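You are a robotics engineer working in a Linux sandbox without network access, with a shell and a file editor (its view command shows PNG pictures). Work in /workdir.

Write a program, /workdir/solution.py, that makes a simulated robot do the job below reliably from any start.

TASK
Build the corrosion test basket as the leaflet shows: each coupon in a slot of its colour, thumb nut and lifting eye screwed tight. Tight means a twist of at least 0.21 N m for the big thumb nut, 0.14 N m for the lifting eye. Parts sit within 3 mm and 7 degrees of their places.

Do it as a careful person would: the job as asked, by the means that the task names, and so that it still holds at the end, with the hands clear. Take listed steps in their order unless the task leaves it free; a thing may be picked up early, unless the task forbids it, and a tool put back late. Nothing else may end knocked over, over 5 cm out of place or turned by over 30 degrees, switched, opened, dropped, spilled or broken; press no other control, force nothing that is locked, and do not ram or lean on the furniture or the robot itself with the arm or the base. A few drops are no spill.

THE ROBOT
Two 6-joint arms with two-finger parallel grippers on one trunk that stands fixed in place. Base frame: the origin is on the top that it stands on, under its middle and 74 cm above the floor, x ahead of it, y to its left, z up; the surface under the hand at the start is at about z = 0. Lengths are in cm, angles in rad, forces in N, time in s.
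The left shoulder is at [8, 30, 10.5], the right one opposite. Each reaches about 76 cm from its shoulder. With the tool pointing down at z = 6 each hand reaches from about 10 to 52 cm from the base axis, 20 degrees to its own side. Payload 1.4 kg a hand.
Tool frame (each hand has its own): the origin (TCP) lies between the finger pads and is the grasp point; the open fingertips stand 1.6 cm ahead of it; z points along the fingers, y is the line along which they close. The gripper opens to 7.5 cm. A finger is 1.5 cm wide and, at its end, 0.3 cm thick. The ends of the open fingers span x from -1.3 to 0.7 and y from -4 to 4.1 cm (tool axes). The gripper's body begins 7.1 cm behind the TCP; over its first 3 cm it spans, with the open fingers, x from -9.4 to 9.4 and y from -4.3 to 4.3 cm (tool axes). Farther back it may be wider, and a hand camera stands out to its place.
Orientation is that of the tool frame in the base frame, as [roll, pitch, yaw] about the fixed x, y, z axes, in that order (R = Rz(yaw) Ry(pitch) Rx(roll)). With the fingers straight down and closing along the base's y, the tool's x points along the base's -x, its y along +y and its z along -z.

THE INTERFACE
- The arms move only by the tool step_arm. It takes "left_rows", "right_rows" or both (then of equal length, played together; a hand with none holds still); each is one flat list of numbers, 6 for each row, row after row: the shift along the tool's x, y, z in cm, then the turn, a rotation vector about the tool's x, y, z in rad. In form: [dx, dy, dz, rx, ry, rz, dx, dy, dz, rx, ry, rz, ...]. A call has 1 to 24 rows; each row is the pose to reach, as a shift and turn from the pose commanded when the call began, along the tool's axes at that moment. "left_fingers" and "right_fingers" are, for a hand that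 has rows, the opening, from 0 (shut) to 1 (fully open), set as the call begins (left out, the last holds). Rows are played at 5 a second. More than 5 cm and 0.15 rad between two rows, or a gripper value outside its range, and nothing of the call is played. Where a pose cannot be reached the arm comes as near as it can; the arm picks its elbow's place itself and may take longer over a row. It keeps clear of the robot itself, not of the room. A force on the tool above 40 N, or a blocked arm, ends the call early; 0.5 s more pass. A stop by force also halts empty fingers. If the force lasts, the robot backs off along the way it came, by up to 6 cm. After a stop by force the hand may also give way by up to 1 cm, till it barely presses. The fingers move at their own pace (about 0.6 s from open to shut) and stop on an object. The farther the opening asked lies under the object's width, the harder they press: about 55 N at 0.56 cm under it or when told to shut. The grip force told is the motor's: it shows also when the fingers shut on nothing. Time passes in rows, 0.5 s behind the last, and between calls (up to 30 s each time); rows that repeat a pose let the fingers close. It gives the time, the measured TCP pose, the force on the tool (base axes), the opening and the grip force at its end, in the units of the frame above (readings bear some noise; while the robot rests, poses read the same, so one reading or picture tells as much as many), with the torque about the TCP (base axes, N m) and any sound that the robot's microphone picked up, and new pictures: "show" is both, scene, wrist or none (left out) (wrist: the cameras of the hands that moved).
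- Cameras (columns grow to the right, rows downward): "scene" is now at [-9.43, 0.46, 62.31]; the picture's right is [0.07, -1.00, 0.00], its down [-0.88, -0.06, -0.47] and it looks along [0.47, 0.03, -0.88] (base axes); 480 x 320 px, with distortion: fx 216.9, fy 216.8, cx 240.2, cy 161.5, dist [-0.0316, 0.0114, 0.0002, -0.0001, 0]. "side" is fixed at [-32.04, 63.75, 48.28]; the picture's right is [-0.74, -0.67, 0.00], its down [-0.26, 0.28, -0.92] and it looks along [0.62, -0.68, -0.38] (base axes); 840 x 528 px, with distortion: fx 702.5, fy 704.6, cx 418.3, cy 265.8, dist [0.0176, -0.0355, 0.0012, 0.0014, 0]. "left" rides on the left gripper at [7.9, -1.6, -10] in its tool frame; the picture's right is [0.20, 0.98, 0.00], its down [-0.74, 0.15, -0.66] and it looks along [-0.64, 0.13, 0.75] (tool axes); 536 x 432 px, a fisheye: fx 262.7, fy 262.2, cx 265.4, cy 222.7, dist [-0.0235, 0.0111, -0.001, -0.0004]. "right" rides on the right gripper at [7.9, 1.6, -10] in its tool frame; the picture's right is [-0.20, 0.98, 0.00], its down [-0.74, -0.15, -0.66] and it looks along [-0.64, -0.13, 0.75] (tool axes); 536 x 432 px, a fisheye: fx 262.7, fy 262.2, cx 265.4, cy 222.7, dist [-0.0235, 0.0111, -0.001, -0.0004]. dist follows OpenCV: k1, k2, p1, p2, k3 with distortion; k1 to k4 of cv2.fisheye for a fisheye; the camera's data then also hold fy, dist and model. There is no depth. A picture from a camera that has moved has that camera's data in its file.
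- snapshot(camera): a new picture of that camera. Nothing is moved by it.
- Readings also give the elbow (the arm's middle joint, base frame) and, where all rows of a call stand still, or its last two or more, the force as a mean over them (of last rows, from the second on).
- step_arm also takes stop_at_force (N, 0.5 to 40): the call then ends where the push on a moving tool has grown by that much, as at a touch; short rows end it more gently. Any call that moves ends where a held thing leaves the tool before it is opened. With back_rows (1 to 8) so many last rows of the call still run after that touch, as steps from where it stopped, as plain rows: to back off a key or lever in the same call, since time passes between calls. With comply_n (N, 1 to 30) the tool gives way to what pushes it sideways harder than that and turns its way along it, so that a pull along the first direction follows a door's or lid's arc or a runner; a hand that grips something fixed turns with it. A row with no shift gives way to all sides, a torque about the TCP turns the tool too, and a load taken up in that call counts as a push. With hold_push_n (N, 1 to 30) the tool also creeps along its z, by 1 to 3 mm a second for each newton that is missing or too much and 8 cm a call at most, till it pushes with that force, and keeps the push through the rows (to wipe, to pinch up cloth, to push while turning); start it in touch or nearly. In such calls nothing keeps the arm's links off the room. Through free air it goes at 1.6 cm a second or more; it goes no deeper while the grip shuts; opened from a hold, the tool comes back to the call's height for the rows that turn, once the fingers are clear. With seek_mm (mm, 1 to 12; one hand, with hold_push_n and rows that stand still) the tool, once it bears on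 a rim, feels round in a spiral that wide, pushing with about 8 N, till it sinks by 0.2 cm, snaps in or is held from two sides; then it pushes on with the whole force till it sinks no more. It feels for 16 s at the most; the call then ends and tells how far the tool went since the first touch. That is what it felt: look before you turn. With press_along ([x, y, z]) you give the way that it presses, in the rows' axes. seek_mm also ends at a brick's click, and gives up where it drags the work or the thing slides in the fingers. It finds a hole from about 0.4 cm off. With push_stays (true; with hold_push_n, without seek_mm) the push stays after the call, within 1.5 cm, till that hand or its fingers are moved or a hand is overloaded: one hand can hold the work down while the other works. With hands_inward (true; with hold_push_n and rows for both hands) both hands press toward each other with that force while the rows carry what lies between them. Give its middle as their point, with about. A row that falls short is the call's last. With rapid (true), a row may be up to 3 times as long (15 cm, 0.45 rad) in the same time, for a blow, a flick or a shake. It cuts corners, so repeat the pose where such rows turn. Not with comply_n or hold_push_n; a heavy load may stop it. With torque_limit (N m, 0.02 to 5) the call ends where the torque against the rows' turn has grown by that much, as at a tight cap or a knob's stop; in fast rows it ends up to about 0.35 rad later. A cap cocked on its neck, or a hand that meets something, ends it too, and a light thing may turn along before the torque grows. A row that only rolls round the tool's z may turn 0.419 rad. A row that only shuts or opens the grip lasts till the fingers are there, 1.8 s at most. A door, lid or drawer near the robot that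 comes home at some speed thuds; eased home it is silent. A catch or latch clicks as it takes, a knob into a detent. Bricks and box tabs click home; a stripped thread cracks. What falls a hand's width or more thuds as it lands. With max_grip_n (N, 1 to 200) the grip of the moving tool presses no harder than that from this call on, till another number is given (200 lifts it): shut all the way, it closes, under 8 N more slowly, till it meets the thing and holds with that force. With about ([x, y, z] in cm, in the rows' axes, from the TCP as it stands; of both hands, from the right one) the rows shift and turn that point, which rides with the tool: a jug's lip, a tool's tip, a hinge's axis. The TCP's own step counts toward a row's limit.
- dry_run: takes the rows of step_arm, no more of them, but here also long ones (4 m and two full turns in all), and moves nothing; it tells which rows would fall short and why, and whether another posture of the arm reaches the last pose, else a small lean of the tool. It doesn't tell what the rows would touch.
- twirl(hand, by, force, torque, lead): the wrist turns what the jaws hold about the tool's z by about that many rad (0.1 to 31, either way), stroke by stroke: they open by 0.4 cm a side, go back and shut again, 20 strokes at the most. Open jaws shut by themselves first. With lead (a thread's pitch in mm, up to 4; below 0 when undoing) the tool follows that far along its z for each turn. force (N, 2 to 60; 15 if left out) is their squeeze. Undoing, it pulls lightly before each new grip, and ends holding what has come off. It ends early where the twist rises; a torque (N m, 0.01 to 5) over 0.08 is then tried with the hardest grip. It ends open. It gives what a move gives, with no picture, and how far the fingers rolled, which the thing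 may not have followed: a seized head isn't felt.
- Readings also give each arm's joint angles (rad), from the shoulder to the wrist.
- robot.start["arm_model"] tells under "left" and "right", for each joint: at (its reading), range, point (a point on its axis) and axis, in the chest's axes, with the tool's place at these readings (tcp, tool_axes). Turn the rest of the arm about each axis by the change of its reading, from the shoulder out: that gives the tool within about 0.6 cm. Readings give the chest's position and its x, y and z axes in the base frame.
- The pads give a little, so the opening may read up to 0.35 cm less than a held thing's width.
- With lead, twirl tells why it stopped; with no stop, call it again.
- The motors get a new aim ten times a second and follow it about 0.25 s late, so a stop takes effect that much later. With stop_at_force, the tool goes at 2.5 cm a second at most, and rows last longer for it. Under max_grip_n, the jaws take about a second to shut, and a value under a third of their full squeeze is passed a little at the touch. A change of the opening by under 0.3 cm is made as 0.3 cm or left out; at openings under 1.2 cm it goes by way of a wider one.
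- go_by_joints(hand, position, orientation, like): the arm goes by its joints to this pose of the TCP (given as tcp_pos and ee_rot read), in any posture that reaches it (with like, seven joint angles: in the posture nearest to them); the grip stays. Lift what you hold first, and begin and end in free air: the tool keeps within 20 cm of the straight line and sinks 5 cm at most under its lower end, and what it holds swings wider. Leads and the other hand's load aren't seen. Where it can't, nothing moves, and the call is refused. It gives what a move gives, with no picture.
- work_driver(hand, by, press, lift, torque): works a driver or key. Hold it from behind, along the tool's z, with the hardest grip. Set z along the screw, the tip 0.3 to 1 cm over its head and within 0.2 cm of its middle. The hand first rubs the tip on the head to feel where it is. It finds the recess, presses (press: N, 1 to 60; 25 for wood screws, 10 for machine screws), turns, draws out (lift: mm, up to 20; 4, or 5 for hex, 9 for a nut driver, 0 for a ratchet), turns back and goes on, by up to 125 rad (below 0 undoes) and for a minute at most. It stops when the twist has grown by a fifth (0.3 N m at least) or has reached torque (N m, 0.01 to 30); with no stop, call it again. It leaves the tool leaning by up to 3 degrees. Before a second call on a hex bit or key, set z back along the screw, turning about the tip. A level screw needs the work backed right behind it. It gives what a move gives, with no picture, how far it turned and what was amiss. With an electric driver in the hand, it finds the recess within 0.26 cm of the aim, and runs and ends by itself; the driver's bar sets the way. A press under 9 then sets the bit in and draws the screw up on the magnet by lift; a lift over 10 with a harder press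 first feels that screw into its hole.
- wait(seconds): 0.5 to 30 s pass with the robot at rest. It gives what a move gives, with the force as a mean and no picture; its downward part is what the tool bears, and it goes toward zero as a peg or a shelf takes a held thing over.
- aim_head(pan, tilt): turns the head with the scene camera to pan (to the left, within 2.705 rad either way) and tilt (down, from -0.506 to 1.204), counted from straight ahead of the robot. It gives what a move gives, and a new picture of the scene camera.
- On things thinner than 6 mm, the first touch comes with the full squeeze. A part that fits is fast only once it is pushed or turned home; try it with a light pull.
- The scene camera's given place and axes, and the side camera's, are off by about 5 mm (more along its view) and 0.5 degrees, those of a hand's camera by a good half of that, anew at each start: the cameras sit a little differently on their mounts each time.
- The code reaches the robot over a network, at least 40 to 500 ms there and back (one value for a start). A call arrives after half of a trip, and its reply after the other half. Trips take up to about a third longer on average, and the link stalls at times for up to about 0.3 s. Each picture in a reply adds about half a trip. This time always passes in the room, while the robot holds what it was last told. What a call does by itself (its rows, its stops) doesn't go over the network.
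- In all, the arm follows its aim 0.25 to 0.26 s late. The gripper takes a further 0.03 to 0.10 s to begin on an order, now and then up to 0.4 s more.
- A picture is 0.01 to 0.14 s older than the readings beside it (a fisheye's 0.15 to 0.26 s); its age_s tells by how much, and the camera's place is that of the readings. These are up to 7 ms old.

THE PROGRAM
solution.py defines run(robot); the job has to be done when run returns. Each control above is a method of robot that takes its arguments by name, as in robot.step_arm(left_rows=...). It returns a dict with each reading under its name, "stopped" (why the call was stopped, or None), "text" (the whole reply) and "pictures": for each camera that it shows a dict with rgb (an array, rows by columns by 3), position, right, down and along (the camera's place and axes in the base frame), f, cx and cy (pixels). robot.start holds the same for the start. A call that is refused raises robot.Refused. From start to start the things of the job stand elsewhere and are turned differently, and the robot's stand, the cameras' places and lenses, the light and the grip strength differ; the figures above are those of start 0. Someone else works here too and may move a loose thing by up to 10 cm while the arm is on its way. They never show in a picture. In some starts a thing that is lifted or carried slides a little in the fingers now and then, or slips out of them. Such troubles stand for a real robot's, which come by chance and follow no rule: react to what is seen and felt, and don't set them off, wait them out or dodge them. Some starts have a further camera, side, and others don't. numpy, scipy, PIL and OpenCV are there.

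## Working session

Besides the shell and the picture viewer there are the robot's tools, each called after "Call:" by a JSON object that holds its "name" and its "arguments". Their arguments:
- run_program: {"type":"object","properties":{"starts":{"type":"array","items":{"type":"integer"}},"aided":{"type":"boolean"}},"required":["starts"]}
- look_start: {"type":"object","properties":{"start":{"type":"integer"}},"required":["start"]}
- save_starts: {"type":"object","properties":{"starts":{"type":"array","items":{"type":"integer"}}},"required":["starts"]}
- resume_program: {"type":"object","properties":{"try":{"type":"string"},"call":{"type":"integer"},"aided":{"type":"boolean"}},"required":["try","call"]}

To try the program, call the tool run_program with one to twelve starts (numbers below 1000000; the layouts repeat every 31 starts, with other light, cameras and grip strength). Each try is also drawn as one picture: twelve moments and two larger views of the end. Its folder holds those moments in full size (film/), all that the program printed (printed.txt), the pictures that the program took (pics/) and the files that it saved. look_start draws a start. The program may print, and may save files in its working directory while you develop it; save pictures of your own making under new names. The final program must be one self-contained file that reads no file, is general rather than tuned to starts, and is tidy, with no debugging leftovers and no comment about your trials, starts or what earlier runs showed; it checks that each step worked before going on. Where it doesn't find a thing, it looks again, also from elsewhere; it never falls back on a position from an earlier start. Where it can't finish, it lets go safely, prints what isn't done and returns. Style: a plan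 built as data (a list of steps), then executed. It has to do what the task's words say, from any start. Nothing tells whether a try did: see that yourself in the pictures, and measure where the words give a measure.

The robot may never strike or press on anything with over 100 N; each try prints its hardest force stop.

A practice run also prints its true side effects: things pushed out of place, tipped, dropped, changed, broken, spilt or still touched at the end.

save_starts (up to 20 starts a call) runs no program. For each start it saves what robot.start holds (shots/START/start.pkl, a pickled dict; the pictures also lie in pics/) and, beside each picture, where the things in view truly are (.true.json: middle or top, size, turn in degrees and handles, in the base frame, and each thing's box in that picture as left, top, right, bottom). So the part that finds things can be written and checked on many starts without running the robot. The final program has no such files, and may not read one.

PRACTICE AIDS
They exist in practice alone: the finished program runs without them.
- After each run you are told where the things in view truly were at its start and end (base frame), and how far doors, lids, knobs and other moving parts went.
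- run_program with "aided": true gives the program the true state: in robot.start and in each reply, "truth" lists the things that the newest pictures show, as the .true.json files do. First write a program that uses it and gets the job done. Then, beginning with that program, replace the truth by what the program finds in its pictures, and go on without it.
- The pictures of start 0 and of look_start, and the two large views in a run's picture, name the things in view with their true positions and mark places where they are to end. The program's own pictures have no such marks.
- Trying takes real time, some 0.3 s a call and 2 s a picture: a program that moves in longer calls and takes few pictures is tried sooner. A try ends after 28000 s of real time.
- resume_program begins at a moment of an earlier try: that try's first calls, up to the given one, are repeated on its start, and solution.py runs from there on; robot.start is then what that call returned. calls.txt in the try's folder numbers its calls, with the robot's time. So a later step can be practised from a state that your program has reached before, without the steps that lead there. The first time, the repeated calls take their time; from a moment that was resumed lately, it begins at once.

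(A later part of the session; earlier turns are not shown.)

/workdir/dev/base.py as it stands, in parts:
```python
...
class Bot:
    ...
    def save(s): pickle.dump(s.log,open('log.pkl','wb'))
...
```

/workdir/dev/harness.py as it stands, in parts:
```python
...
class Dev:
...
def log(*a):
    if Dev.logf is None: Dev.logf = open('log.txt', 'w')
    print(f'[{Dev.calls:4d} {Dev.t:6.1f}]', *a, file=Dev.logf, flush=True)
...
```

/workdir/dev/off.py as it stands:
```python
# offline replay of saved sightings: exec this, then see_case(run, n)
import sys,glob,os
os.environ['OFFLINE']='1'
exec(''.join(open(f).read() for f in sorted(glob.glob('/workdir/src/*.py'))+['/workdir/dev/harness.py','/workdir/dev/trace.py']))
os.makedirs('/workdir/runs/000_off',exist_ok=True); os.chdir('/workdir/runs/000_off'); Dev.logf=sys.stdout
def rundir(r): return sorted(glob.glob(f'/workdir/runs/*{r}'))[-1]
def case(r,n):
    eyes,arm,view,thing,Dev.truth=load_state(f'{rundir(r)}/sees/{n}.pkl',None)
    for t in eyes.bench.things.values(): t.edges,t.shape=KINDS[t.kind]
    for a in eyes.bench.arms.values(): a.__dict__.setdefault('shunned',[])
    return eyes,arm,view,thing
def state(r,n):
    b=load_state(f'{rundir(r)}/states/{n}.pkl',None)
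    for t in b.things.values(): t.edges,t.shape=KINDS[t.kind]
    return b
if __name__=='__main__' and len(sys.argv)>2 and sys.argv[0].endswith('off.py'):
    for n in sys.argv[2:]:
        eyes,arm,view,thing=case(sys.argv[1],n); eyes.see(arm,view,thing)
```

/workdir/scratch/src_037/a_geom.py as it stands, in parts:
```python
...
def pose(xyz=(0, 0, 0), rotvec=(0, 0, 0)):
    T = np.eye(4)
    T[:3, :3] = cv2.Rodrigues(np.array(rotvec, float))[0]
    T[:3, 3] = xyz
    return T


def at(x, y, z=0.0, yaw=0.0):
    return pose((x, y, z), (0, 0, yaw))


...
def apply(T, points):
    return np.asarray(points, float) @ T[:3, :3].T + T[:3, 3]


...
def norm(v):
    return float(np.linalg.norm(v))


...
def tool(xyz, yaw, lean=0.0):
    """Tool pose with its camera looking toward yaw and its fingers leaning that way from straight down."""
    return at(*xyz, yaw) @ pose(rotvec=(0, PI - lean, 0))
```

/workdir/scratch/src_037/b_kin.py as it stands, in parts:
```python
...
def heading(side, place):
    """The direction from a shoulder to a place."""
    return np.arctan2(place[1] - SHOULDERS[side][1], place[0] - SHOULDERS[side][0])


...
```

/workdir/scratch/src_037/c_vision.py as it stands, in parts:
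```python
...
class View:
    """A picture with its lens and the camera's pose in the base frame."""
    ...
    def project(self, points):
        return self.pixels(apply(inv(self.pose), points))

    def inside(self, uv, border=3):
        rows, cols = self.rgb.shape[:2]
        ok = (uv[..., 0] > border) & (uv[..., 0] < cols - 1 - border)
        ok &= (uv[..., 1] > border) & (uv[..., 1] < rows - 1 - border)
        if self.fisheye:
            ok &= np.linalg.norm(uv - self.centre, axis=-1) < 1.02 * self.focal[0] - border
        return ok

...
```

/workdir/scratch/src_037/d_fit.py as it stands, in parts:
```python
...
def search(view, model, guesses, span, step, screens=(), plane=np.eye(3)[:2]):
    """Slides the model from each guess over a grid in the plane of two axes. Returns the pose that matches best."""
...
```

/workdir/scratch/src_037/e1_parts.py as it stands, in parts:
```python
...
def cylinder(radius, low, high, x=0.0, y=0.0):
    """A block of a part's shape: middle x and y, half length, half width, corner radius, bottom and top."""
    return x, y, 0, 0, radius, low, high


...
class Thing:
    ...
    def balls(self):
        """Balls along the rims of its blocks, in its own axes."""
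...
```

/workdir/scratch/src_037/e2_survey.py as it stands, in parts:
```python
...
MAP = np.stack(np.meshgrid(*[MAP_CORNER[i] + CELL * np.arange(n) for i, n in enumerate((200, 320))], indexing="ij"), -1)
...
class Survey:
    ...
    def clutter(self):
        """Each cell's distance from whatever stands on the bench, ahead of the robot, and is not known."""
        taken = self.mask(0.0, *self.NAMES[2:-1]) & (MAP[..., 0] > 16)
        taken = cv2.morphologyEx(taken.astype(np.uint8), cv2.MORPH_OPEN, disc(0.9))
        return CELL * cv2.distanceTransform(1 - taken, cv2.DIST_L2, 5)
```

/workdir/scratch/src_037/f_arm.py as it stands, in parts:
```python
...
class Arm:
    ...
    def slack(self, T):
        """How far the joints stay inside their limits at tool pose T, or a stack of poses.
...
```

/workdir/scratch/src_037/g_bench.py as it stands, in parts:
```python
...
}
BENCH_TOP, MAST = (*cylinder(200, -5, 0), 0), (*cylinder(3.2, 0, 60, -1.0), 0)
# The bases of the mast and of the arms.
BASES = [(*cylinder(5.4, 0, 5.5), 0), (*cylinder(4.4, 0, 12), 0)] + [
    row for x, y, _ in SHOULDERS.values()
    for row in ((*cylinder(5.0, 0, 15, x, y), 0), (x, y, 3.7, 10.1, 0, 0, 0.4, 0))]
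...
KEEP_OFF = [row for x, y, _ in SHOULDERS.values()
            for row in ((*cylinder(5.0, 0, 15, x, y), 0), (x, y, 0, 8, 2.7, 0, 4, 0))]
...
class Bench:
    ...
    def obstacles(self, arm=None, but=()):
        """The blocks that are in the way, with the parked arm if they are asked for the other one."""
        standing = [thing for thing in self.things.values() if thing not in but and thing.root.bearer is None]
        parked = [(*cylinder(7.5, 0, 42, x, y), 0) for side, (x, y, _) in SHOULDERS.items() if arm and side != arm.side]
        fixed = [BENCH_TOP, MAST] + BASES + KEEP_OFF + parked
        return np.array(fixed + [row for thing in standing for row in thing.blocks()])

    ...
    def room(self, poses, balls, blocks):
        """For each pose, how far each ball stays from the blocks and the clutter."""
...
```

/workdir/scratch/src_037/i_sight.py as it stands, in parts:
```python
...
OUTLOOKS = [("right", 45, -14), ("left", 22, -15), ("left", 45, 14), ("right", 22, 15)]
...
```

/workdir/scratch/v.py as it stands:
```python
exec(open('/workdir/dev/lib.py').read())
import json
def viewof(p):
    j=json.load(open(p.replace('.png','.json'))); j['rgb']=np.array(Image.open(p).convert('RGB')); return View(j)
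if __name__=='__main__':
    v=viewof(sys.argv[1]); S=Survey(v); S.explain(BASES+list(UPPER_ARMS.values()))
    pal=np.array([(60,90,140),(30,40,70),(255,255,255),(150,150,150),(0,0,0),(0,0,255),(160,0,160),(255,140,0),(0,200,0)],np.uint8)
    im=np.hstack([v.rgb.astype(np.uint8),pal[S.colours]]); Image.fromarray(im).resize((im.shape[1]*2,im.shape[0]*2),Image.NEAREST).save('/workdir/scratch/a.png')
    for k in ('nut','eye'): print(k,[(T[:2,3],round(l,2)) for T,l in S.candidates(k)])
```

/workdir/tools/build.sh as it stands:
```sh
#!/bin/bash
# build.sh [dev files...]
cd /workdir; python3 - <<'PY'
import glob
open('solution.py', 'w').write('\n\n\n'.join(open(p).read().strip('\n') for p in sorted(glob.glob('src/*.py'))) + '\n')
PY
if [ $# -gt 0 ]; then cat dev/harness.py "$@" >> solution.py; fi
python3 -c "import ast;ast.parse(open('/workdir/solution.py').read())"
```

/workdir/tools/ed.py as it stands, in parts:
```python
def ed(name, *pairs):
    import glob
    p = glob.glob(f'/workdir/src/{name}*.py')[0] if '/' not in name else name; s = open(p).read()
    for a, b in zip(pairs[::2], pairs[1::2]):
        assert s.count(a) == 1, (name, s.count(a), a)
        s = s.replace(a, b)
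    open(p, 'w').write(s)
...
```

View /workdir/scratch/a.png

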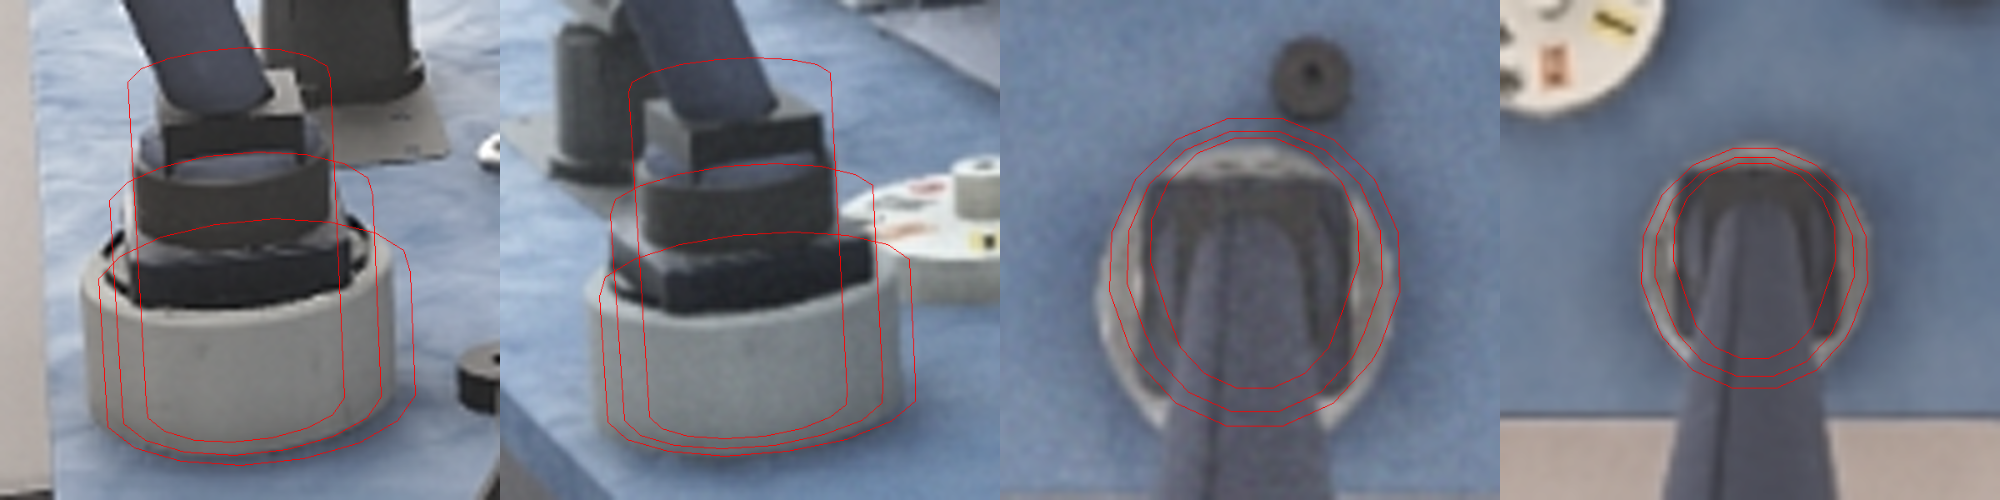

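```bash
cd /workdir && cat tools/ed.py | head -30 && PYTHONPATH=tools python3 - <<'EOF'
from ed import *
ed('g_', '''BENCH_TOP, MAST = (*cylinder(200, -5, 0), 0), (*cylinder(3.2, 0, 60, -1.0), 0)
# The bases of the mast and of the arms.
BASES = [(*cylinder(5.4, 0, 5.5), 0), (*cylinder(4.4, 0, 12), 0)] + [
''', '''BENCH_TOP = (*cylinder(200, -5, 0), 0)
MAST = [(*cylinder(5.4, 0, 5.5), 0), (*cylinder(4.4, 0, 12), 0), (*cylinder(3.2, 0, 60, -1.0), 0)]
# The bases of the mast and of the arms, as they show in pictures.
BASES = [(*cylinder(4.8, 0, 4.0), 0), (*cylinder(3.0, 0, 10, -0.8), 0)] + [
''', 'fixed = [BENCH_TOP, MAST] + BASES', 'fixed = [BENCH_TOP] + MAST + BASES')
EOF
grep -n "MAST\|BASES" src/* dev/*.py | grep -v "^src/g_"; tools/build.sh dev/trace.py dev/r1.py; python3 scratch/v.py runs/037_start139/pics/009_scene.png; cat dev/lib.py | head -20
```

```text
def ed(name, *pairs):
    import glob
    p = glob.glob(f'/workdir/src/{name}*.py')[0] if '/' not in name else name; s = open(p).read()
    for a, b in zip(pairs[::2], pairs[1::2]):
        assert s.count(a) == 1, (name, s.count(a), a)
        s = s.replace(a, b)
    open(p, 'w').write(s)
def cut(name, a, b, new):
    import glob
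    p = glob.glob(f'/workdir/src/{name}*.py')[0] if '/' not in name else name; s = open(p).read()
    i = s.index(a); j = s.index(b, i + 1) if b else len(s)
    open(p, 'w').write(s[:i] + new + s[j:])
src/i_sight.py:19:        survey.explain(BASES + [UPPER_ARMS[side] for side, other in self.bench.arms.items() if other.parked])
src/j_skills.py:58:        self.backdrop.explain(BASES + [row for thing in self.things.values() for row in thing.blocks()])
dev/d1.py:13:    blocks=BASES+[r for o in b.things.values() if o is not thing and COLOURS[o.kind]&COLOURS[thing.kind] for r in o.blocks()]
dev/d3.py:8:b=state(r,st); S=Survey(scene(r,pic)); S.explain(BASES)
dev/p1.py:8:    S=Survey(View(r.start['pictures']['scene'])); S.explain(b.obstacles()[len(BASES)+2:],2.5)
dev/p5.py:7:        blocks=np.array([MAST]+BASES); pts=apply(T,balls[:,:3]); d=distances(pts,blocks)-balls[:,3:]
dev/p6.py:10:            D=distances(pts,np.array([MAST]+BASES))-balls[:,3:]
dev/s1.py:12:    S=Survey(view); S.explain(BASES+list(UPPER_ARMS.values()))
dev/s3.py:10:    S=Survey(View(pic(fs[1]))); out=f'{os.path.basename(r)} '; S.explain(BASES)
dev/x.py:19:            room = (distances(apply(T, balls[:, :3]), np.array(BASES + [MAST])).min(1) - balls[:, 3]).min()
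nut [(array([ 7.2, -2.4]), np.float64(0.79)), (array([26.8, 42. ]), np.float64(0.22)), (array([60. , -1.6]), np.float64(0.2)), (array([54.8, -1.2]), np.float64(0.2))]
eye [(array([12. , 18.4]), np.float64(0.86)), (array([26. , 10.8]), np.float64(0.4)), (array([ 22. , -44.4]), np.float64(0.4)), (array([22.8, 41.6]), np.float64(0.39))]
import sys,glob,pickle,os,time
sys.path.insert(0,'/workdir/tools')
exec(''.join(open(f).read() for f in sorted(glob.glob('/workdir/src/*.py'))))
from tab import truth
from PIL import Image
np.set_printoptions(precision=2,suppress=True,linewidth=170)
NAMES={'foot': 'basket foot', 'carrier': 'slotted carrier', 'keeper': 'keeper disc', 'sleeve': 'spacer sleeve', 'nut': 'big thumb nut', 'eye': 'lifting eye','rack':'thick washer'}
def tpose(T,k):
    l=[t for t in T if t['name']==NAMES[k]]
    if not l: return None
    t=l[0]
    if k=='rack': return at(*t['centre'][:2],0,(t['yaw']+90)*DEG)@at(10.5,3.2)
    return at(*t['centre'][:2],0,t['yaw']*DEG)
```

```bash
cd /workdir && for p in 014_right 021_left 024_left 031_right; do python3 scratch/v.py runs/037_start139/pics/$p.png | head -1; cp scratch/a.png scratch/b_$p.png; done; python3 -c "
from PIL import Image
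import numpy as np
ims=[np.array(Image.open(f'/workdir/scratch/b_{p}.png').resize((1072,432))) for p in ('014_right','021_left','024_left','031_right')]
Image.fromarray(np.vstack([np.hstack(ims[:2]),np.hstack(ims[2:])])).save('/workdir/scratch/a.png')"; time python3 dev/s1.py 2>&1 | tail -40
```

```text
nut [(array([36.,  2.]), np.float64(0.31)), (array([59.6,  0.4]), np.float64(0.2)), (array([61.6,  4. ]), np.float64(0.17)), (array([54. ,  4.4]), np.float64(0.17))]
nut [(array([ 54.4, -38.8]), np.float64(0.68)), (array([ 57.6, -41.6]), np.float64(0.39)), (array([ 21.2, -49.2]), np.float64(0.25)), (array([58.8, -5.2]), np.float64(0.2))]
nut [(array([58.4, -5.2]), np.float64(0.2)), (array([60.4, -8.8]), np.float64(0.19)), (array([ 52.4, -11.6]), np.float64(0.13))]
nut [(array([52., 34.]), np.float64(0.53)), (array([20.8, 46.4]), np.float64(0.25)), (array([12.8, 20.8]), np.float64(0.22)), (array([30.4, 46. ]), np.float64(0.21))]
028_start29 nut true 0.44 false 0.37 [array([27.2, 41.2])]
029_start66 eye true 0.93 false 0.80 [array([-0.4, 41.6])]
029_start74 eye true 0.86 false 0.74 [array([38., 28.])]
029_start91 nut true 0.34 false 0.32 [array([ 5.6, -6. ])]
032_start119 nut true 0.54 false 0.20 [array([61.2, 14.4])]
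033_start115 eye true 0.85 false 0.68 [array([-5.6, 49.6])]
033_start119 nut true 0.49 false 0.20 [array([61.2, 14.4])]
033_start136 eye true 0.87 false 0.79 [array([40. , 29.6])]
037_start136 eye true 0.87 false 0.79 [array([40. , 29.6])]
037_start145 eye true 0.91 false 0.85 [array([-1.2, 42.8])]
rack 61 true min/med 0.76 0.8 false max 0.36
carrier 61 true min/med 0.71 1.0 false max 0.2
foot 61 true min/med 0.92 0.96 false max 0.24
keeper 61 true min/med 0.65 0.97 false max 0.42
sleeve 61 true min/med 0.76 0.92 false max 0.44
nut 61 true min/med 0.34 0.86 false max 0.37
eye 61 true min/med 0.84 0.88 false max 0.85
real	0m34.954s
user	0m33.822s
sys	0m1.001s
```

View /workdir/scratch/a.png

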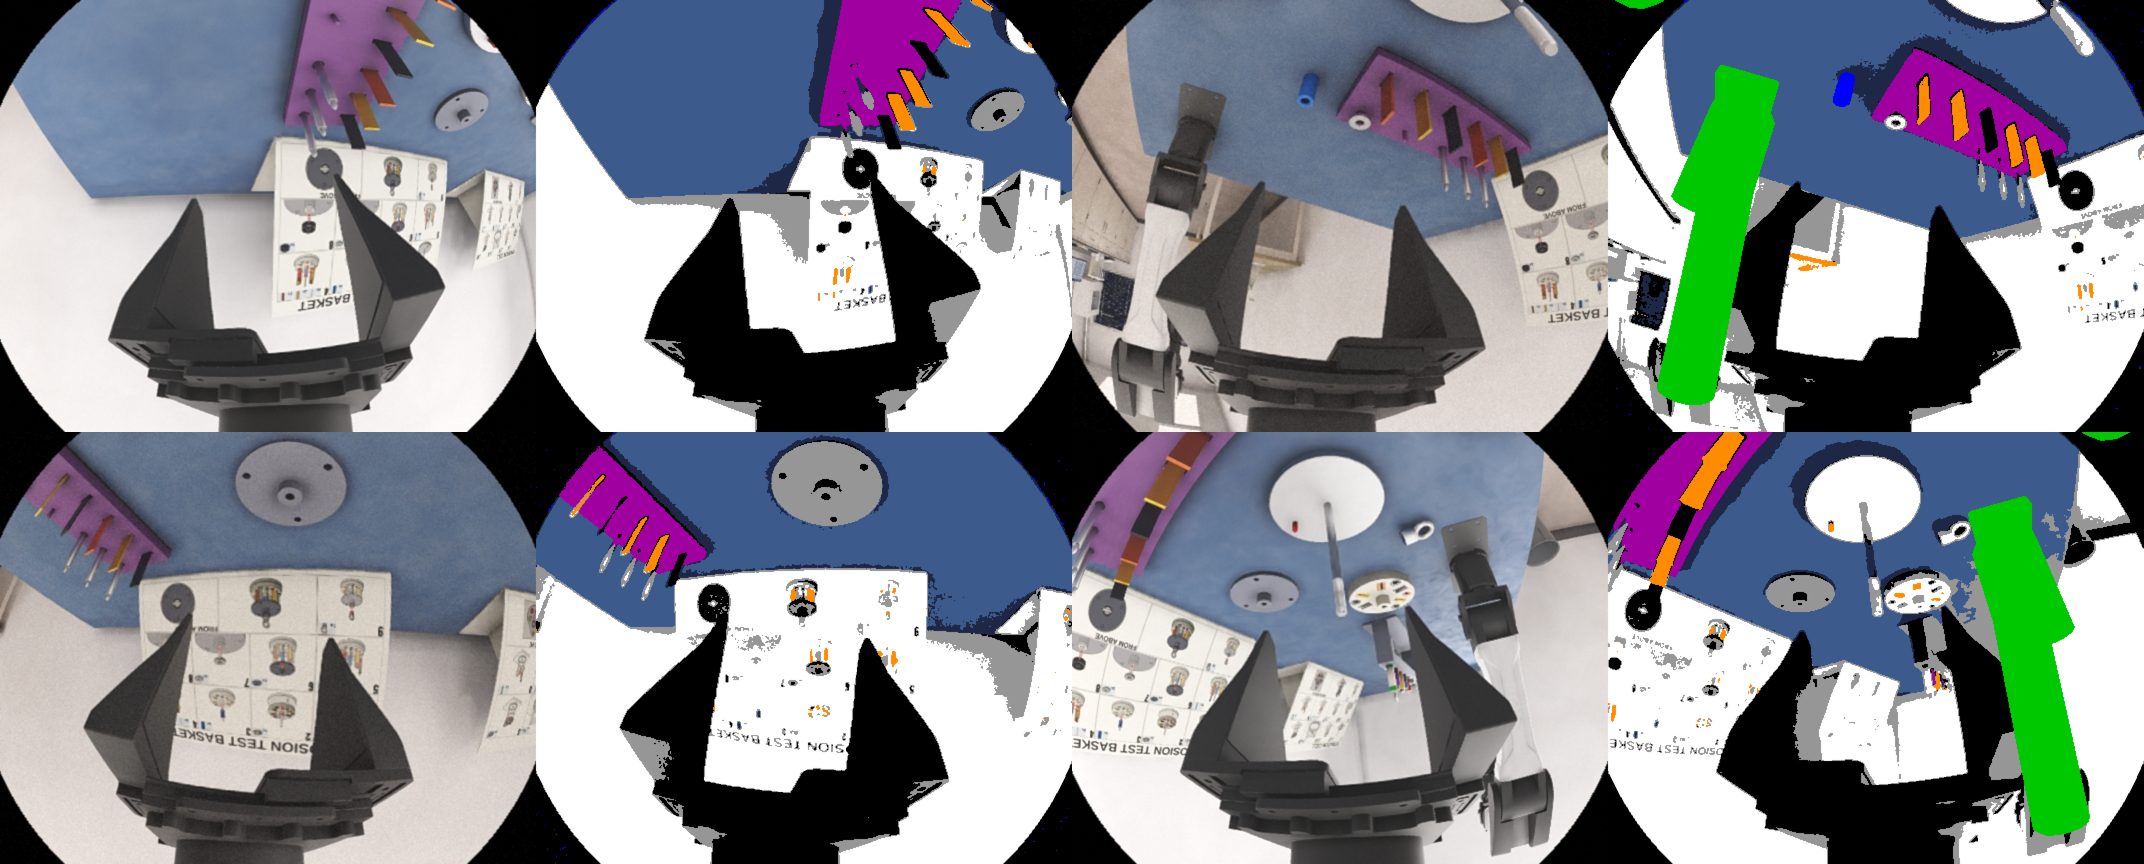

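```bash
cd /workdir && for r in 029_start91 028_start29 033_start119; do p=$(ls runs/$r/pics/*_scene.png | sed -n 2p); python3 scratch/v.py $p | head -1; cp scratch/a.png scratch/b_$r.png; done; python3 -c "
from PIL import Image
import numpy as np
ims=[np.array(Image.open(f'/workdir/scratch/b_{p}.png')) for p in ('029_start91','028_start29','033_start119')]
Image.fromarray(np.vstack(ims)).save('/workdir/scratch/a.png')"; sed -n 1,120p src/h_plan.py
```

```text
nut [(array([ 53.6, -15.2]), np.float64(0.75)), (array([ 5.6, -6. ]), np.float64(0.32)), (array([27.6, 41.6]), np.float64(0.31)), (array([61.2,  0.8]), np.float64(0.2))]
nut [(array([ 54.4, -15.2]), np.float64(0.86)), (array([26.8, 41.2]), np.float64(0.33)), (array([ 6. , -7.2]), np.float64(0.2)), (array([56.8,  1.2]), np.float64(0.2))]
nut [(array([52.4, -5.6]), np.float64(0.8)), (array([48.8,  3.2]), np.float64(0.27)), (array([61.2, 14.4]), np.float64(0.2)), (array([56.4, 13.2]), np.float64(0.2))]
# ---------------------------------------------------------------- choosing grips

PAD = np.array([0.05, 0.0, 1.1])
YAWS = np.arange(24) * 15 * DEG
# A part's weight and the squeeze that holds it (N), and after how many steps of yaw it looks the same again.
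TRAITS = {"foot": (12.3, 60, 24), "carrier": (3.3, 60, 24), "sleeve": (0.0, 60, 1), "coupon": (0.3, 35, 12),
          "guard": (0.4, 35, 1), "keeper": (1.0, 35, 8), "washer": (0.0, 35, 1), "nut": (0.4, 35, 1),
          "eye": (0.4, 60, 1)}


class Handle:
    """Ways to hold a kind of part where it is so wide: for each height and lean, one at each yaw of the tool.

    The heights are the fingertips' on a part that stands. With clearance they are the pads', and the fingers reach
    no farther than that past the axis of a part that lies. Keyed parts are held at those yaws only. A handle that is
    not final serves only to move the part on the bench."""

    def __init__(self, kind, heights, width, keyed=range(24), leans=range(-30, 51, 10), clearance=None, final=True):
        self.width, self.final = width, final
        self.weight, self.squeeze, self.symmetry = TRAITS[kind]
        self.hover = KINDS[kind][1][-1][-1] - min(heights) + 1.2
        self.press = 0.4 * (kind == "washer" or (clearance or 1) < 0.6)
        holds = [self.hold(height, lean * DEG, clearance) for height in heights for lean in leans]
        self.holds = np.array([[at(0, 0, 0, yaw) @ hold for yaw in YAWS] for hold in holds])
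        balls = hand_balls("left", width + 1.8)
        points = balls[:, :3] @ np.swapaxes(self.holds[..., :3, :3], -1, -2) + self.holds[..., None, :3, 3]
        room = distances(points, np.array(Thing(kind, kind, np.eye(4)).blocks())).min(-1) - balls[:, 3]
        self.usable = (room / needed_room(balls)).min(-1) > 0.7
        self.usable[:, [i for i in range(24) if i not in keyed]] = False

    @staticmethod
    def hold(height, lean, clearance):
        T = tool(height * UP, 0, lean) @ pose(-PAD)
        if clearance is None:
            return moved(T, (0.45 * np.cos(lean) + 0.62 * abs(np.sin(lean))) * UP)
        reach = np.max(np.sign(lean) * apply(T, FINGER_BALLS[:, :3])[:, 0] + FINGER_BALLS[:, 3])
        return moved(T, (-np.sign(lean) * max(reach + 0.07 - clearance, 0), 0, 0))

    def fits(self, gap):
        """Whether fingers that have shut to this gap hold the part."""
        return gap > 0.06 and abs(gap - self.width + 0.08) < 0.35


def needed_room(balls):
    """The fingertips may come closer to things than the rest of the hand."""
    return 0.12 + 0.07 * np.linalg.norm(balls[:, :3] - PAD, axis=1) * (balls[:, 2] < 0.5)


STANDING_HANDLES = {
    "foot": Handle("foot", [10.5], 0.8),
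    "carrier": Handle("carrier", [2.05], 2.4, leans=(-25, -20, -15, 0, 15, 30, 45)),
    "sleeve": Handle("sleeve", [2.3], 1.8),
    "coupon": Handle("coupon", [5.4], 0.3, (0, 12), range(-30, 51, 5)),
    "guard": Handle("guard", [5.6], 1.0),
    "keeper": Handle("keeper", [1.05], 2.4),
    "washer": Handle("washer", [0.1], 2.5),
    "nut": Handle("nut", [0.25], 3.2),
}
ACROSS = [sign * lean for sign in (1, -1) for lean in (50, 57, 65, 75, 90, 105, 120)]
LYING_HANDLES = {
    "sleeve": [Handle("sleeve", [2.9], 1.8, (6, 18), ACROSS, 0.9)],
    "coupon": [Handle("coupon", [5.9, 3.5], 2.0, (6, 18), ACROSS, 0.15),
               Handle("coupon", [5.9], 0.3, (0, 12), ACROSS, 1.0)],
    "guard": [Handle("guard", [5.9, 3.8, 1.5], 1.0, (6, 18), ACROSS, 0.5)],
    "eye": [Handle("eye", [EYE_RING], 3.1, (6, 18), (80, 85, 90, 100, 110), np.inf),
            Handle("eye", [0.9], 2.1, (5, 6, 7, 17, 18, 19), (*range(-140, -59, 10), *range(60, 141, 10)), np.inf,
                   final=False)],
}
TURNING_HANDLES = {
    "nut": STANDING_HANDLES["nut"],
    "eye": Handle("eye", [0.8], 2.1, (0, 12), range(-10, 21, 5), np.inf),
}
STROKE_GAP = 5.2
BEST_STATION = np.array([21.0, 1.0])


def penalty(merit):
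    """What a grip of this merit costs when ways of doing the whole job are compared."""
    return (2.6 - merit) ** 2 + 8 * max(1 - merit, 0) if merit else 50


class Goal:
    """A pose for a part on a bearer (None: the bench), reached from rise above. No grip for it beats its worth."""

    def __init__(self, T, bearer, rise, worth=3.0):
        self.pose, self.bearer, self.rise, self.worth = T, bearer, rise, worth
        self.merits = {}


class Grip:
    """An arm, a handle, one of its holds (the tool's pose in the part's axes), and the part's pose and bearer to be."""

    def __init__(self, merit, arm=None, handle=None, hold=None, goal=None, bearer=None):
        self.merit, self.arm, self.handle, self.hold, self.goal, self.bearer = merit, arm, handle, hold, goal, bearer


def best_of(grips):
    return max(grips, key=lambda grip: grip.merit, default=Grip(0.0))


class Planner:
    """Finds the arm and the grip that suit a part both where it is and where it is to go."""

    def __init__(self, bench):
        self.bench = bench

    def merits(self, arm, thing, tools, width, spare, rise):
        """How well each tool pose suits a grip of this width, opened by spare and reached from rise above; 0: not."""
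        slack = np.minimum(arm.slack(tools), arm.slack(moved(tools, rise * UP)))
        spare_slack = slack - (0.04 if rise else -0.015)
        merits, reached = np.zeros(len(tools)), spare_slack > 0
        if reached.any():
            balls = np.r_[hand_balls(arm.side, width + spare), finger_balls(width)]
            room = self.bench.room(tools[reached], balls, self.bench.obstacles(arm, self.bench.family(thing)))
            ratio = room / needed_room(balls)
            tips, rest = ratio[:, balls[:, 2] > 0.5].min(1), ratio[:, balls[:, 2] <= 0.5].min(1)
            lean = np.arccos(np.clip(-tools[reached, 2, 2], -1, 1))
            ease = np.minimum(slack[reached] / 0.2, 1) + np.minimum(rest / 2, 1) + 0.6 - 0.5 * lean
            ease *= np.interp(spare_slack[reached], (0, 0.055), (0.05, 1))
            ease *= self.bench.leeway(tools[reached], balls)
```

View /workdir/scratch/a.png

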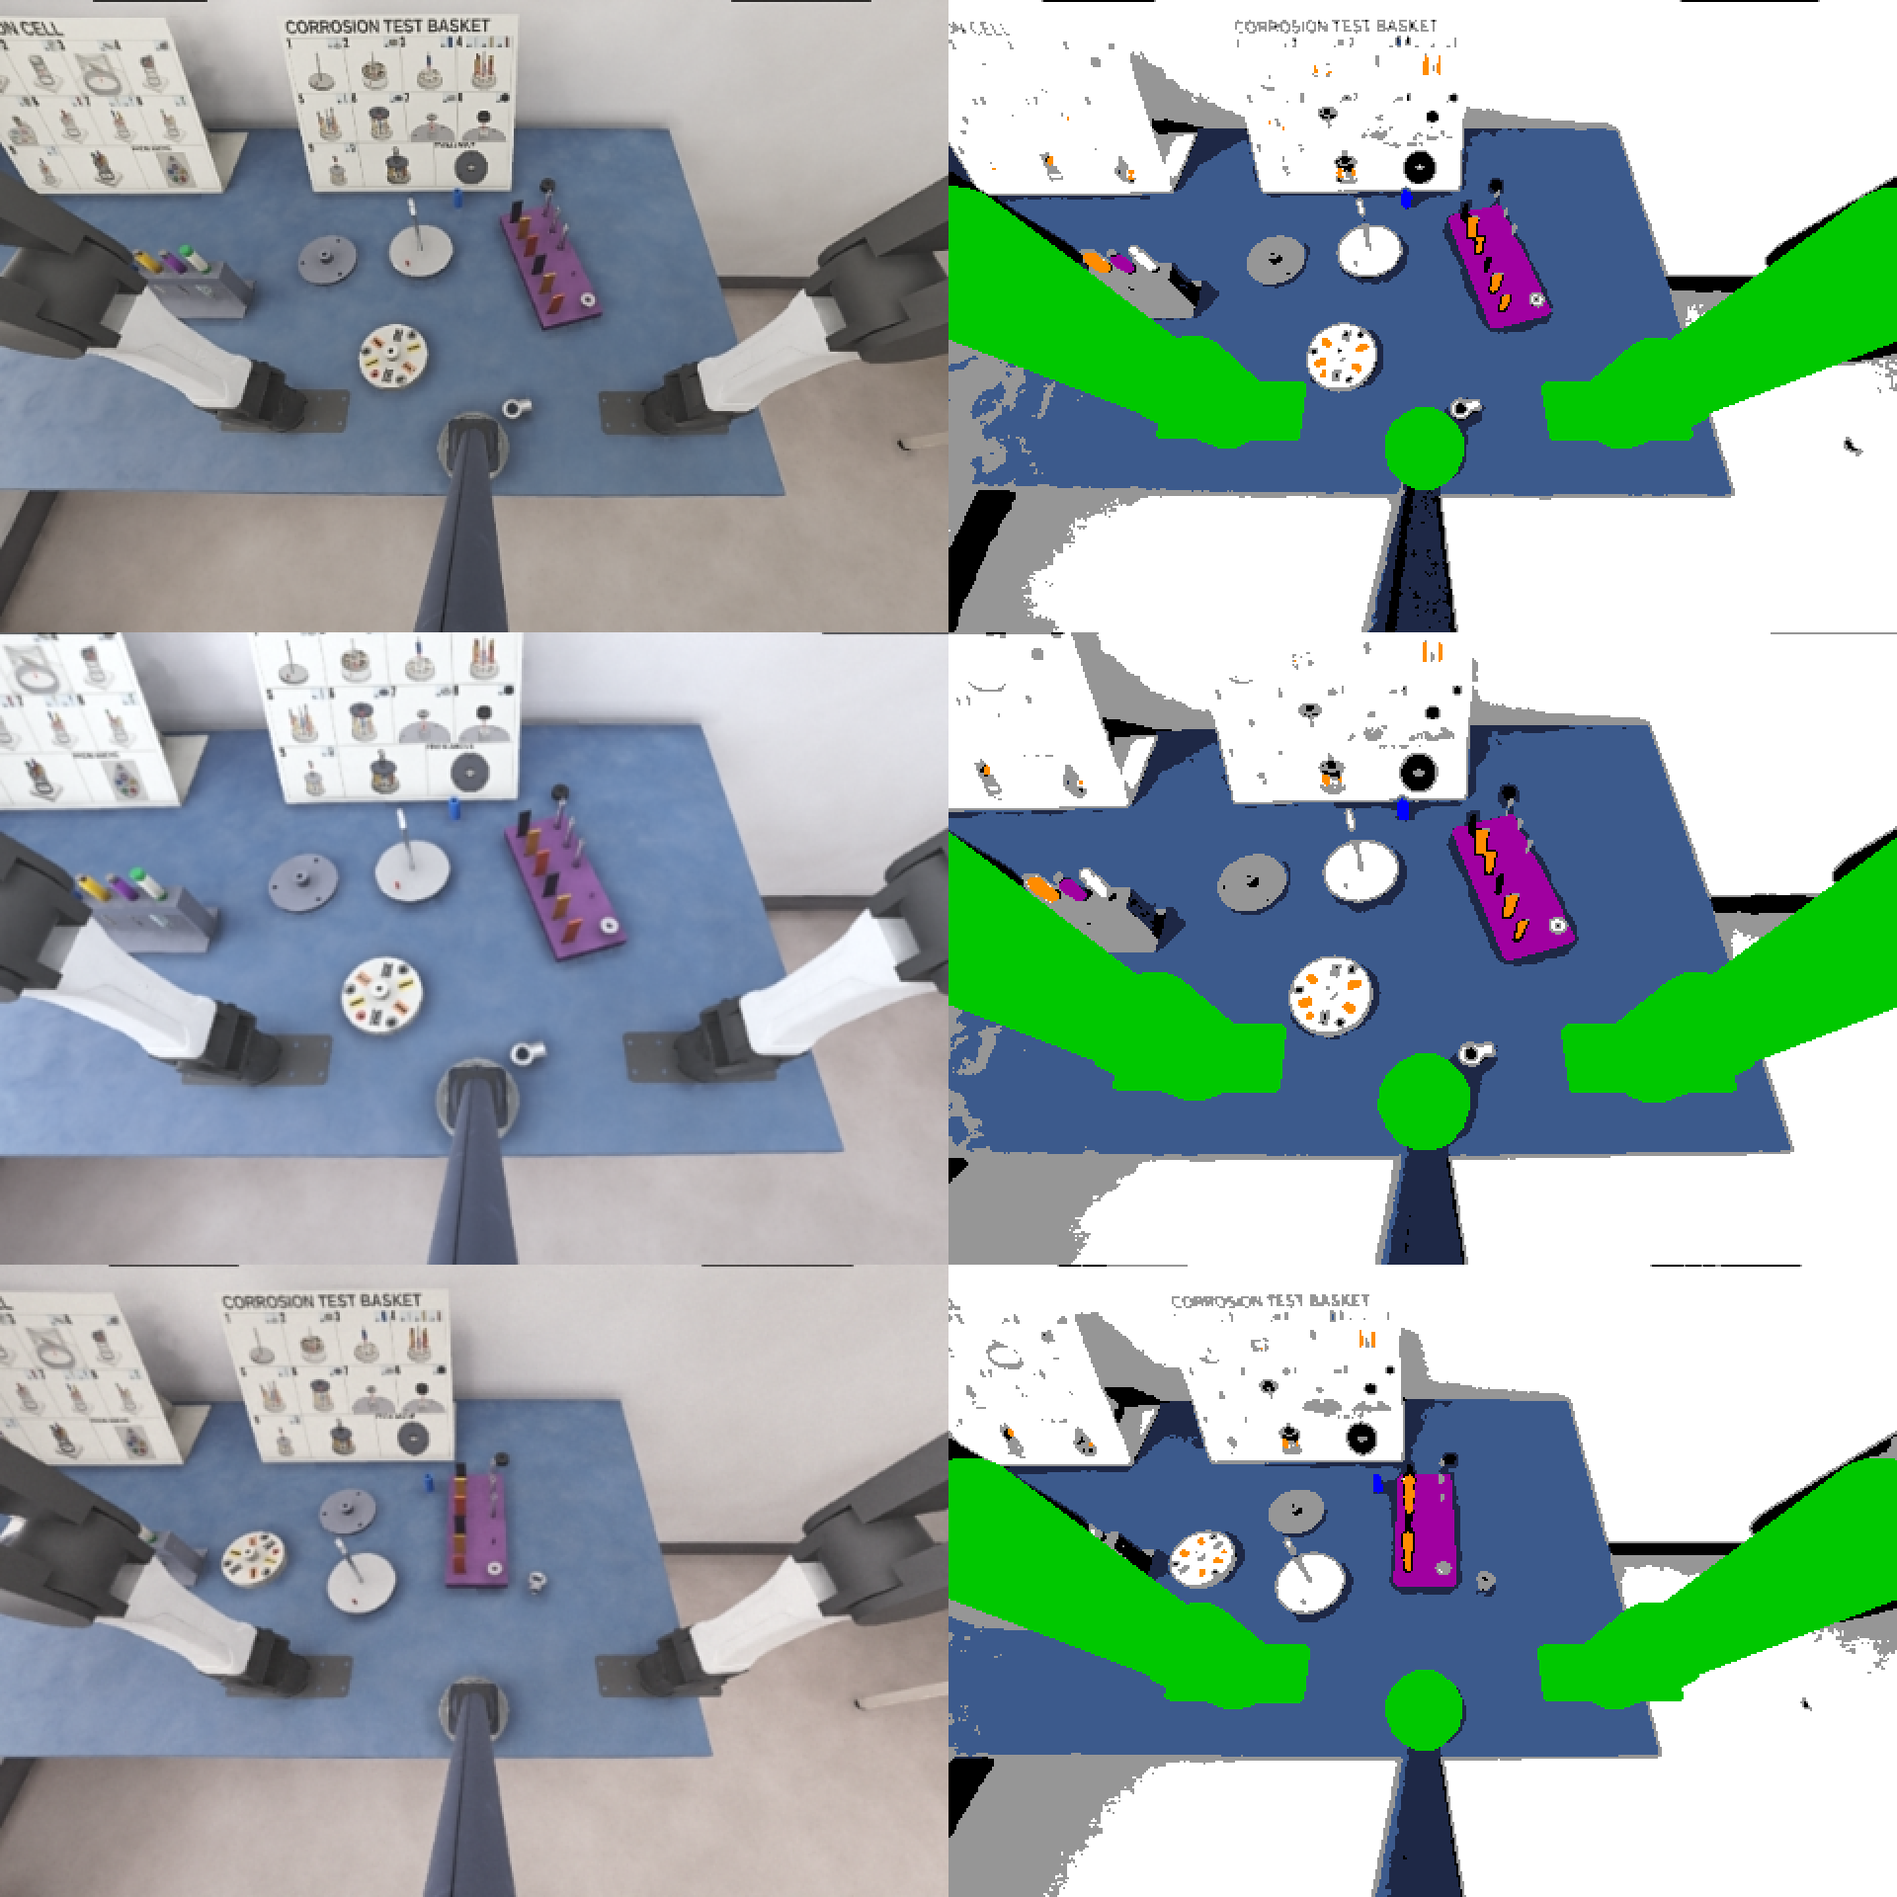

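```bash
cd /workdir && grep -n "def tool" -A8 src/*.py; grep -n "def heading" -A5 src/*.py; sed -n 1,110p src/f_arm.py | grep -n "def slack" -A14; grep -n "def viewpoints" -A32 src/h_plan.py; cat dev/off.py | head -50
```

```text
src/a_geom.py:86:def tool(xyz, yaw, lean=0.0):
src/a_geom.py-87-    """Tool pose with its camera looking toward yaw and its fingers leaning that way from straight down."""
src/a_geom.py-88-    return at(*xyz, yaw) @ pose(rotvec=(0, PI - lean, 0))
src/a_geom.py-89-
src/a_geom.py-90-
src/b_kin.py:44:def heading(side, place):
src/b_kin.py-45-    """The direction from a shoulder to a place."""
src/b_kin.py-46-    return np.arctan2(place[1] - SHOULDERS[side][1], place[0] - SHOULDERS[side][0])
src/b_kin.py-47-
src/b_kin.py-48-
src/b_kin.py-49-def gravity_torques(q):
225:    def viewpoints(self, thing, arms):
226-        """Arms and tool poses for a clear look at a thing, the best first and each well apart from the others."""
227-        bench, target, options = self.bench, thing.middle, []
228-        others = [other for other in bench.things.values() if other.root is not thing.root]
229-        solids = [solid for other in others for solid in other.solids(other.pose)]
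230-        marks = apply(thing.pose, thing.balls()[:, :3]) + 0.5 * UP if thing.lying else target[None] + 0.5 * UP
231-        back = {"rack": 17, "foot": 15, "carrier": 11, "keeper": 11}.get(thing.kind, 8) + 4 * (not thing.sighted)
232-        choices = np.array([(yaw * DEG, lean * DEG, aside)
233-                            for yaw in range(-90, 91, 15) for lean in range(0, 61, 10) for aside in (0, 0.5, -0.5)])
234-        for arm in arms:
235-            tools = np.array([tool(target, heading(arm.side, target) + yaw, lean) @ at(0, aside * (back + 10), -back)
236-                              for yaw, lean, aside in choices])
237-            slack = arm.slack(tools)
238-            room = bench.room(tools, bench.balls(arm, Arm.OPEN), bench.obstacles(arm)).min(1)
239-            merit = (np.minimum(slack / 0.3, 1) + np.minimum(room / 5, 1) - np.abs(choices - [0, 0.35, 0]) @ [0.2, 1, 2]
240-                     - 0.02 * norm(target - SHOULDERS[arm.side]) - 0.6 * arm.parked)
241-            for i in np.flatnonzero((slack > 0.08) & (room > 2.3)):
242-                eye = (tools[i] @ arm.mount)[:3, 3]
243-                unseen = np.mean([hidden(eye, marks, solids, margin) for margin in (0.2, 1.0)])
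244-                options.append((merit[i] - 4 * unseen, arm, tools[i]))
245-        chosen = []
246-        for _, arm, T in sorted(options, key=lambda option: -option[0]):
247-            if all(norm((T @ arm.mount - S @ other.mount)[:3, 3]) > 9 for other, S in chosen):
248-                chosen.append((arm, T))
249-        return chosen
250-
251-    def aiming_poses(self, arm, thing, entry):
252-        """Tool poses near the part's entry from which the camera sees past what the hand holds, the best first.
253-
254-        The end of a slender part should show against the bare bench."""
255-        bench, options = self.bench, []
256-        asides = (7.5, 10.5, 13.5) if thing.shape[0][4] > 3 else (0.5, 2.5, 4.0, 5.5)
257-        standing = [solid for other in bench.things.values() if not other.held for solid in other.solids(other.pose)]
# offline replay of saved sightings: exec this, then see_case(run, n)
import sys,glob,os
os.environ['OFFLINE']='1'
exec(''.join(open(f).read() for f in sorted(glob.glob('/workdir/src/*.py'))+['/workdir/dev/harness.py','/workdir/dev/trace.py']))
os.makedirs('/workdir/runs/000_off',exist_ok=True); os.chdir('/workdir/runs/000_off'); Dev.logf=sys.stdout
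def rundir(r): return sorted(glob.glob(f'/workdir/runs/*{r}'))[-1]
def case(r,n):
    eyes,arm,view,thing,Dev.truth=load_state(f'{rundir(r)}/sees/{n}.pkl',None)
    for t in eyes.bench.things.values(): t.edges,t.shape=KINDS[t.kind]
    for a in eyes.bench.arms.values(): a.__dict__.setdefault('shunned',[])
    return eyes,arm,view,thing
def state(r,n):
    b=load_state(f'{rundir(r)}/states/{n}.pkl',None)
    for t in b.things.values(): t.edges,t.shape=KINDS[t.kind]
    return b
if __name__=='__main__' and len(sys.argv)>2 and sys.argv[0].endswith('off.py'):
    for n in sys.argv[2:]:
        eyes,arm,view,thing=case(sys.argv[1],n); eyes.see(arm,view,thing)
```

```bash
cd /workdir && cat > scratch/outl.py <<'EOF'
exec(open('/workdir/dev/off.py').read().split("if __name__")[0])
import re,json
from PIL import Image
Dev.logf=open(os.devnull,'w')
m=re.search(r'STATE (\d+) 2 stand',open('/workdir/runs/037_start140/log.txt',errors='ignore').read())
b=state('037_start140',m[1]); bench=b.bench
j=json.load(open('/workdir/runs/037_start139/pics/021_left.json')); j['rgb']=np.zeros((432,536,3)); v=View(j)
def cover(side,T):
    arm=bench.arms[side]; v.pose=T@arm.mount
    P=np.dstack([MAP,np.zeros(MAP.shape[:2])]); uv=v.project(P)
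    d=np.linalg.norm(P-v.pose[:3,3],axis=2)
    ok=v.inside(uv,15)&(uv[...,1]<0.6*432-15)&(d<45)
    mask=np.zeros((432,536),np.uint8)
    for way in (1,-1):
        outline=[(x,way*y,z) for y in (3.4,6.2) for x,z in ((1,2),(-1,2),(1,-7),(-10,-7))]
        cv2.fillConvexPoly(mask,cv2.convexHull(np.rint(v.project(apply(T,outline))).astype(np.int32)),1)
    r=np.clip(uv[...,1].astype(int),0,431);c=np.clip(uv[...,0].astype(int),0,535)
    return ok&(mask[r,c]==0)
want=(MAP[...,0]>-3)&(MAP[...,0]<57)&(np.abs(MAP[...,1])<np.minimum(20+np.maximum(MAP[...,0]-10,0)*3,38))&(np.linalg.norm(MAP,axis=2)>6)
def show(lst,name):
    n=sum(cover(s,T).astype(int) for s,T in lst)
    print(name,'covered',(n[want]>0).mean().round(2),'twice',(n[want]>1).mean().round(2),[round(float(bench.arms[s].slack(T)),2) for s,T in lst])
    im=np.dstack([np.clip(n*70,0,255),np.clip(n*70,0,255),want*120]).astype(np.uint8)[::-1,::-1]
    return cv2.resize(im,None,fx=2,fy=2)
old=[(s,tool((x,y,0),heading(s,(x,y)),0.55)@at(0,0,-23)) for s,x,y in OUTLOOKS]
ims=[show(old,'old')]
cands=[]
for x in range(4,56,4):
  for y in range(-32,33,4):
    for lean in (0.1,0.25,0.4):
      for back in (23,):
        T=tool((x,y,0),heading('right',(x,y)),lean)@at(0,0,-back)
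        arm=bench.arms['right']
        if arm.slack(T)>0.12:
            fixed=np.array([BENCH_TOP]+MAST+BASES+KEEP_OFF+[(*cylinder(7.5,0,42,6,30),0)])
            bench.clutter[:]=99
            if bench.room(T[None],bench.balls(arm,7.5),fixed).min()>4: cands.append(((x,y,lean,back),cover('right',T)))
print(len(cands), {l:sum(c[0][2]==l for c in cands) for l in (0.1,0.25,0.4)})
import itertools
def mir(c): return np.roll(c[:,::-1],-19,1)
for lean in (0.1,0.25,0.4):
    cs=[(k,(c|mir(c))[want], (c.astype(np.int8)+mir(c))[want]) for k,c in cands if k[2]==lean]
    chosen=[]
    for it in range(12):
        if len(chosen)==3: chosen.pop(0)
        n=sum((c[2] for c in chosen),np.zeros(want.sum(),np.int8))
        chosen.append(max(cs,key=lambda c:((n+c[2])>0).sum()+0.25*((n+c[2])>1).sum()))
    print(lean,[c[0] for c in chosen])
    lst=[(s,tool((x,sg*y,0),heading(s,(x,sg*y)),l)@at(0,0,-back)) for (x,y,l,back),_,_ in chosen for s,sg in (('right',1),('left',-1))]
    ims.append(show(lst,lean))
Image.fromarray(np.vstack([np.hstack(ims[:2]),np.hstack(ims[2:])])).save('/workdir/scratch/a.png')
EOF
python3 scratch/outl.py
```

```text
old covered 0.82 twice 0.18 [0.51, 0.57, 0.55, 0.53]
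92 {0.1: 0, 0.25: 0, 0.4: 92}Traceback (most recent call last):
  File "/workdir/scratch/outl.py", line 47, in <module>
    chosen.append(max(cs,key=lambda c:((n+c[2])>0).sum()+0.25*((n+c[2])>1).sum()))
                  ~~~^^^^^^^^^^^^^^^^^^^^^^^^^^^^^^^^^^^^^^^^^^^^^^^^^^^^^^^^^^^^
ValueError: max() iterable argument is empty
```

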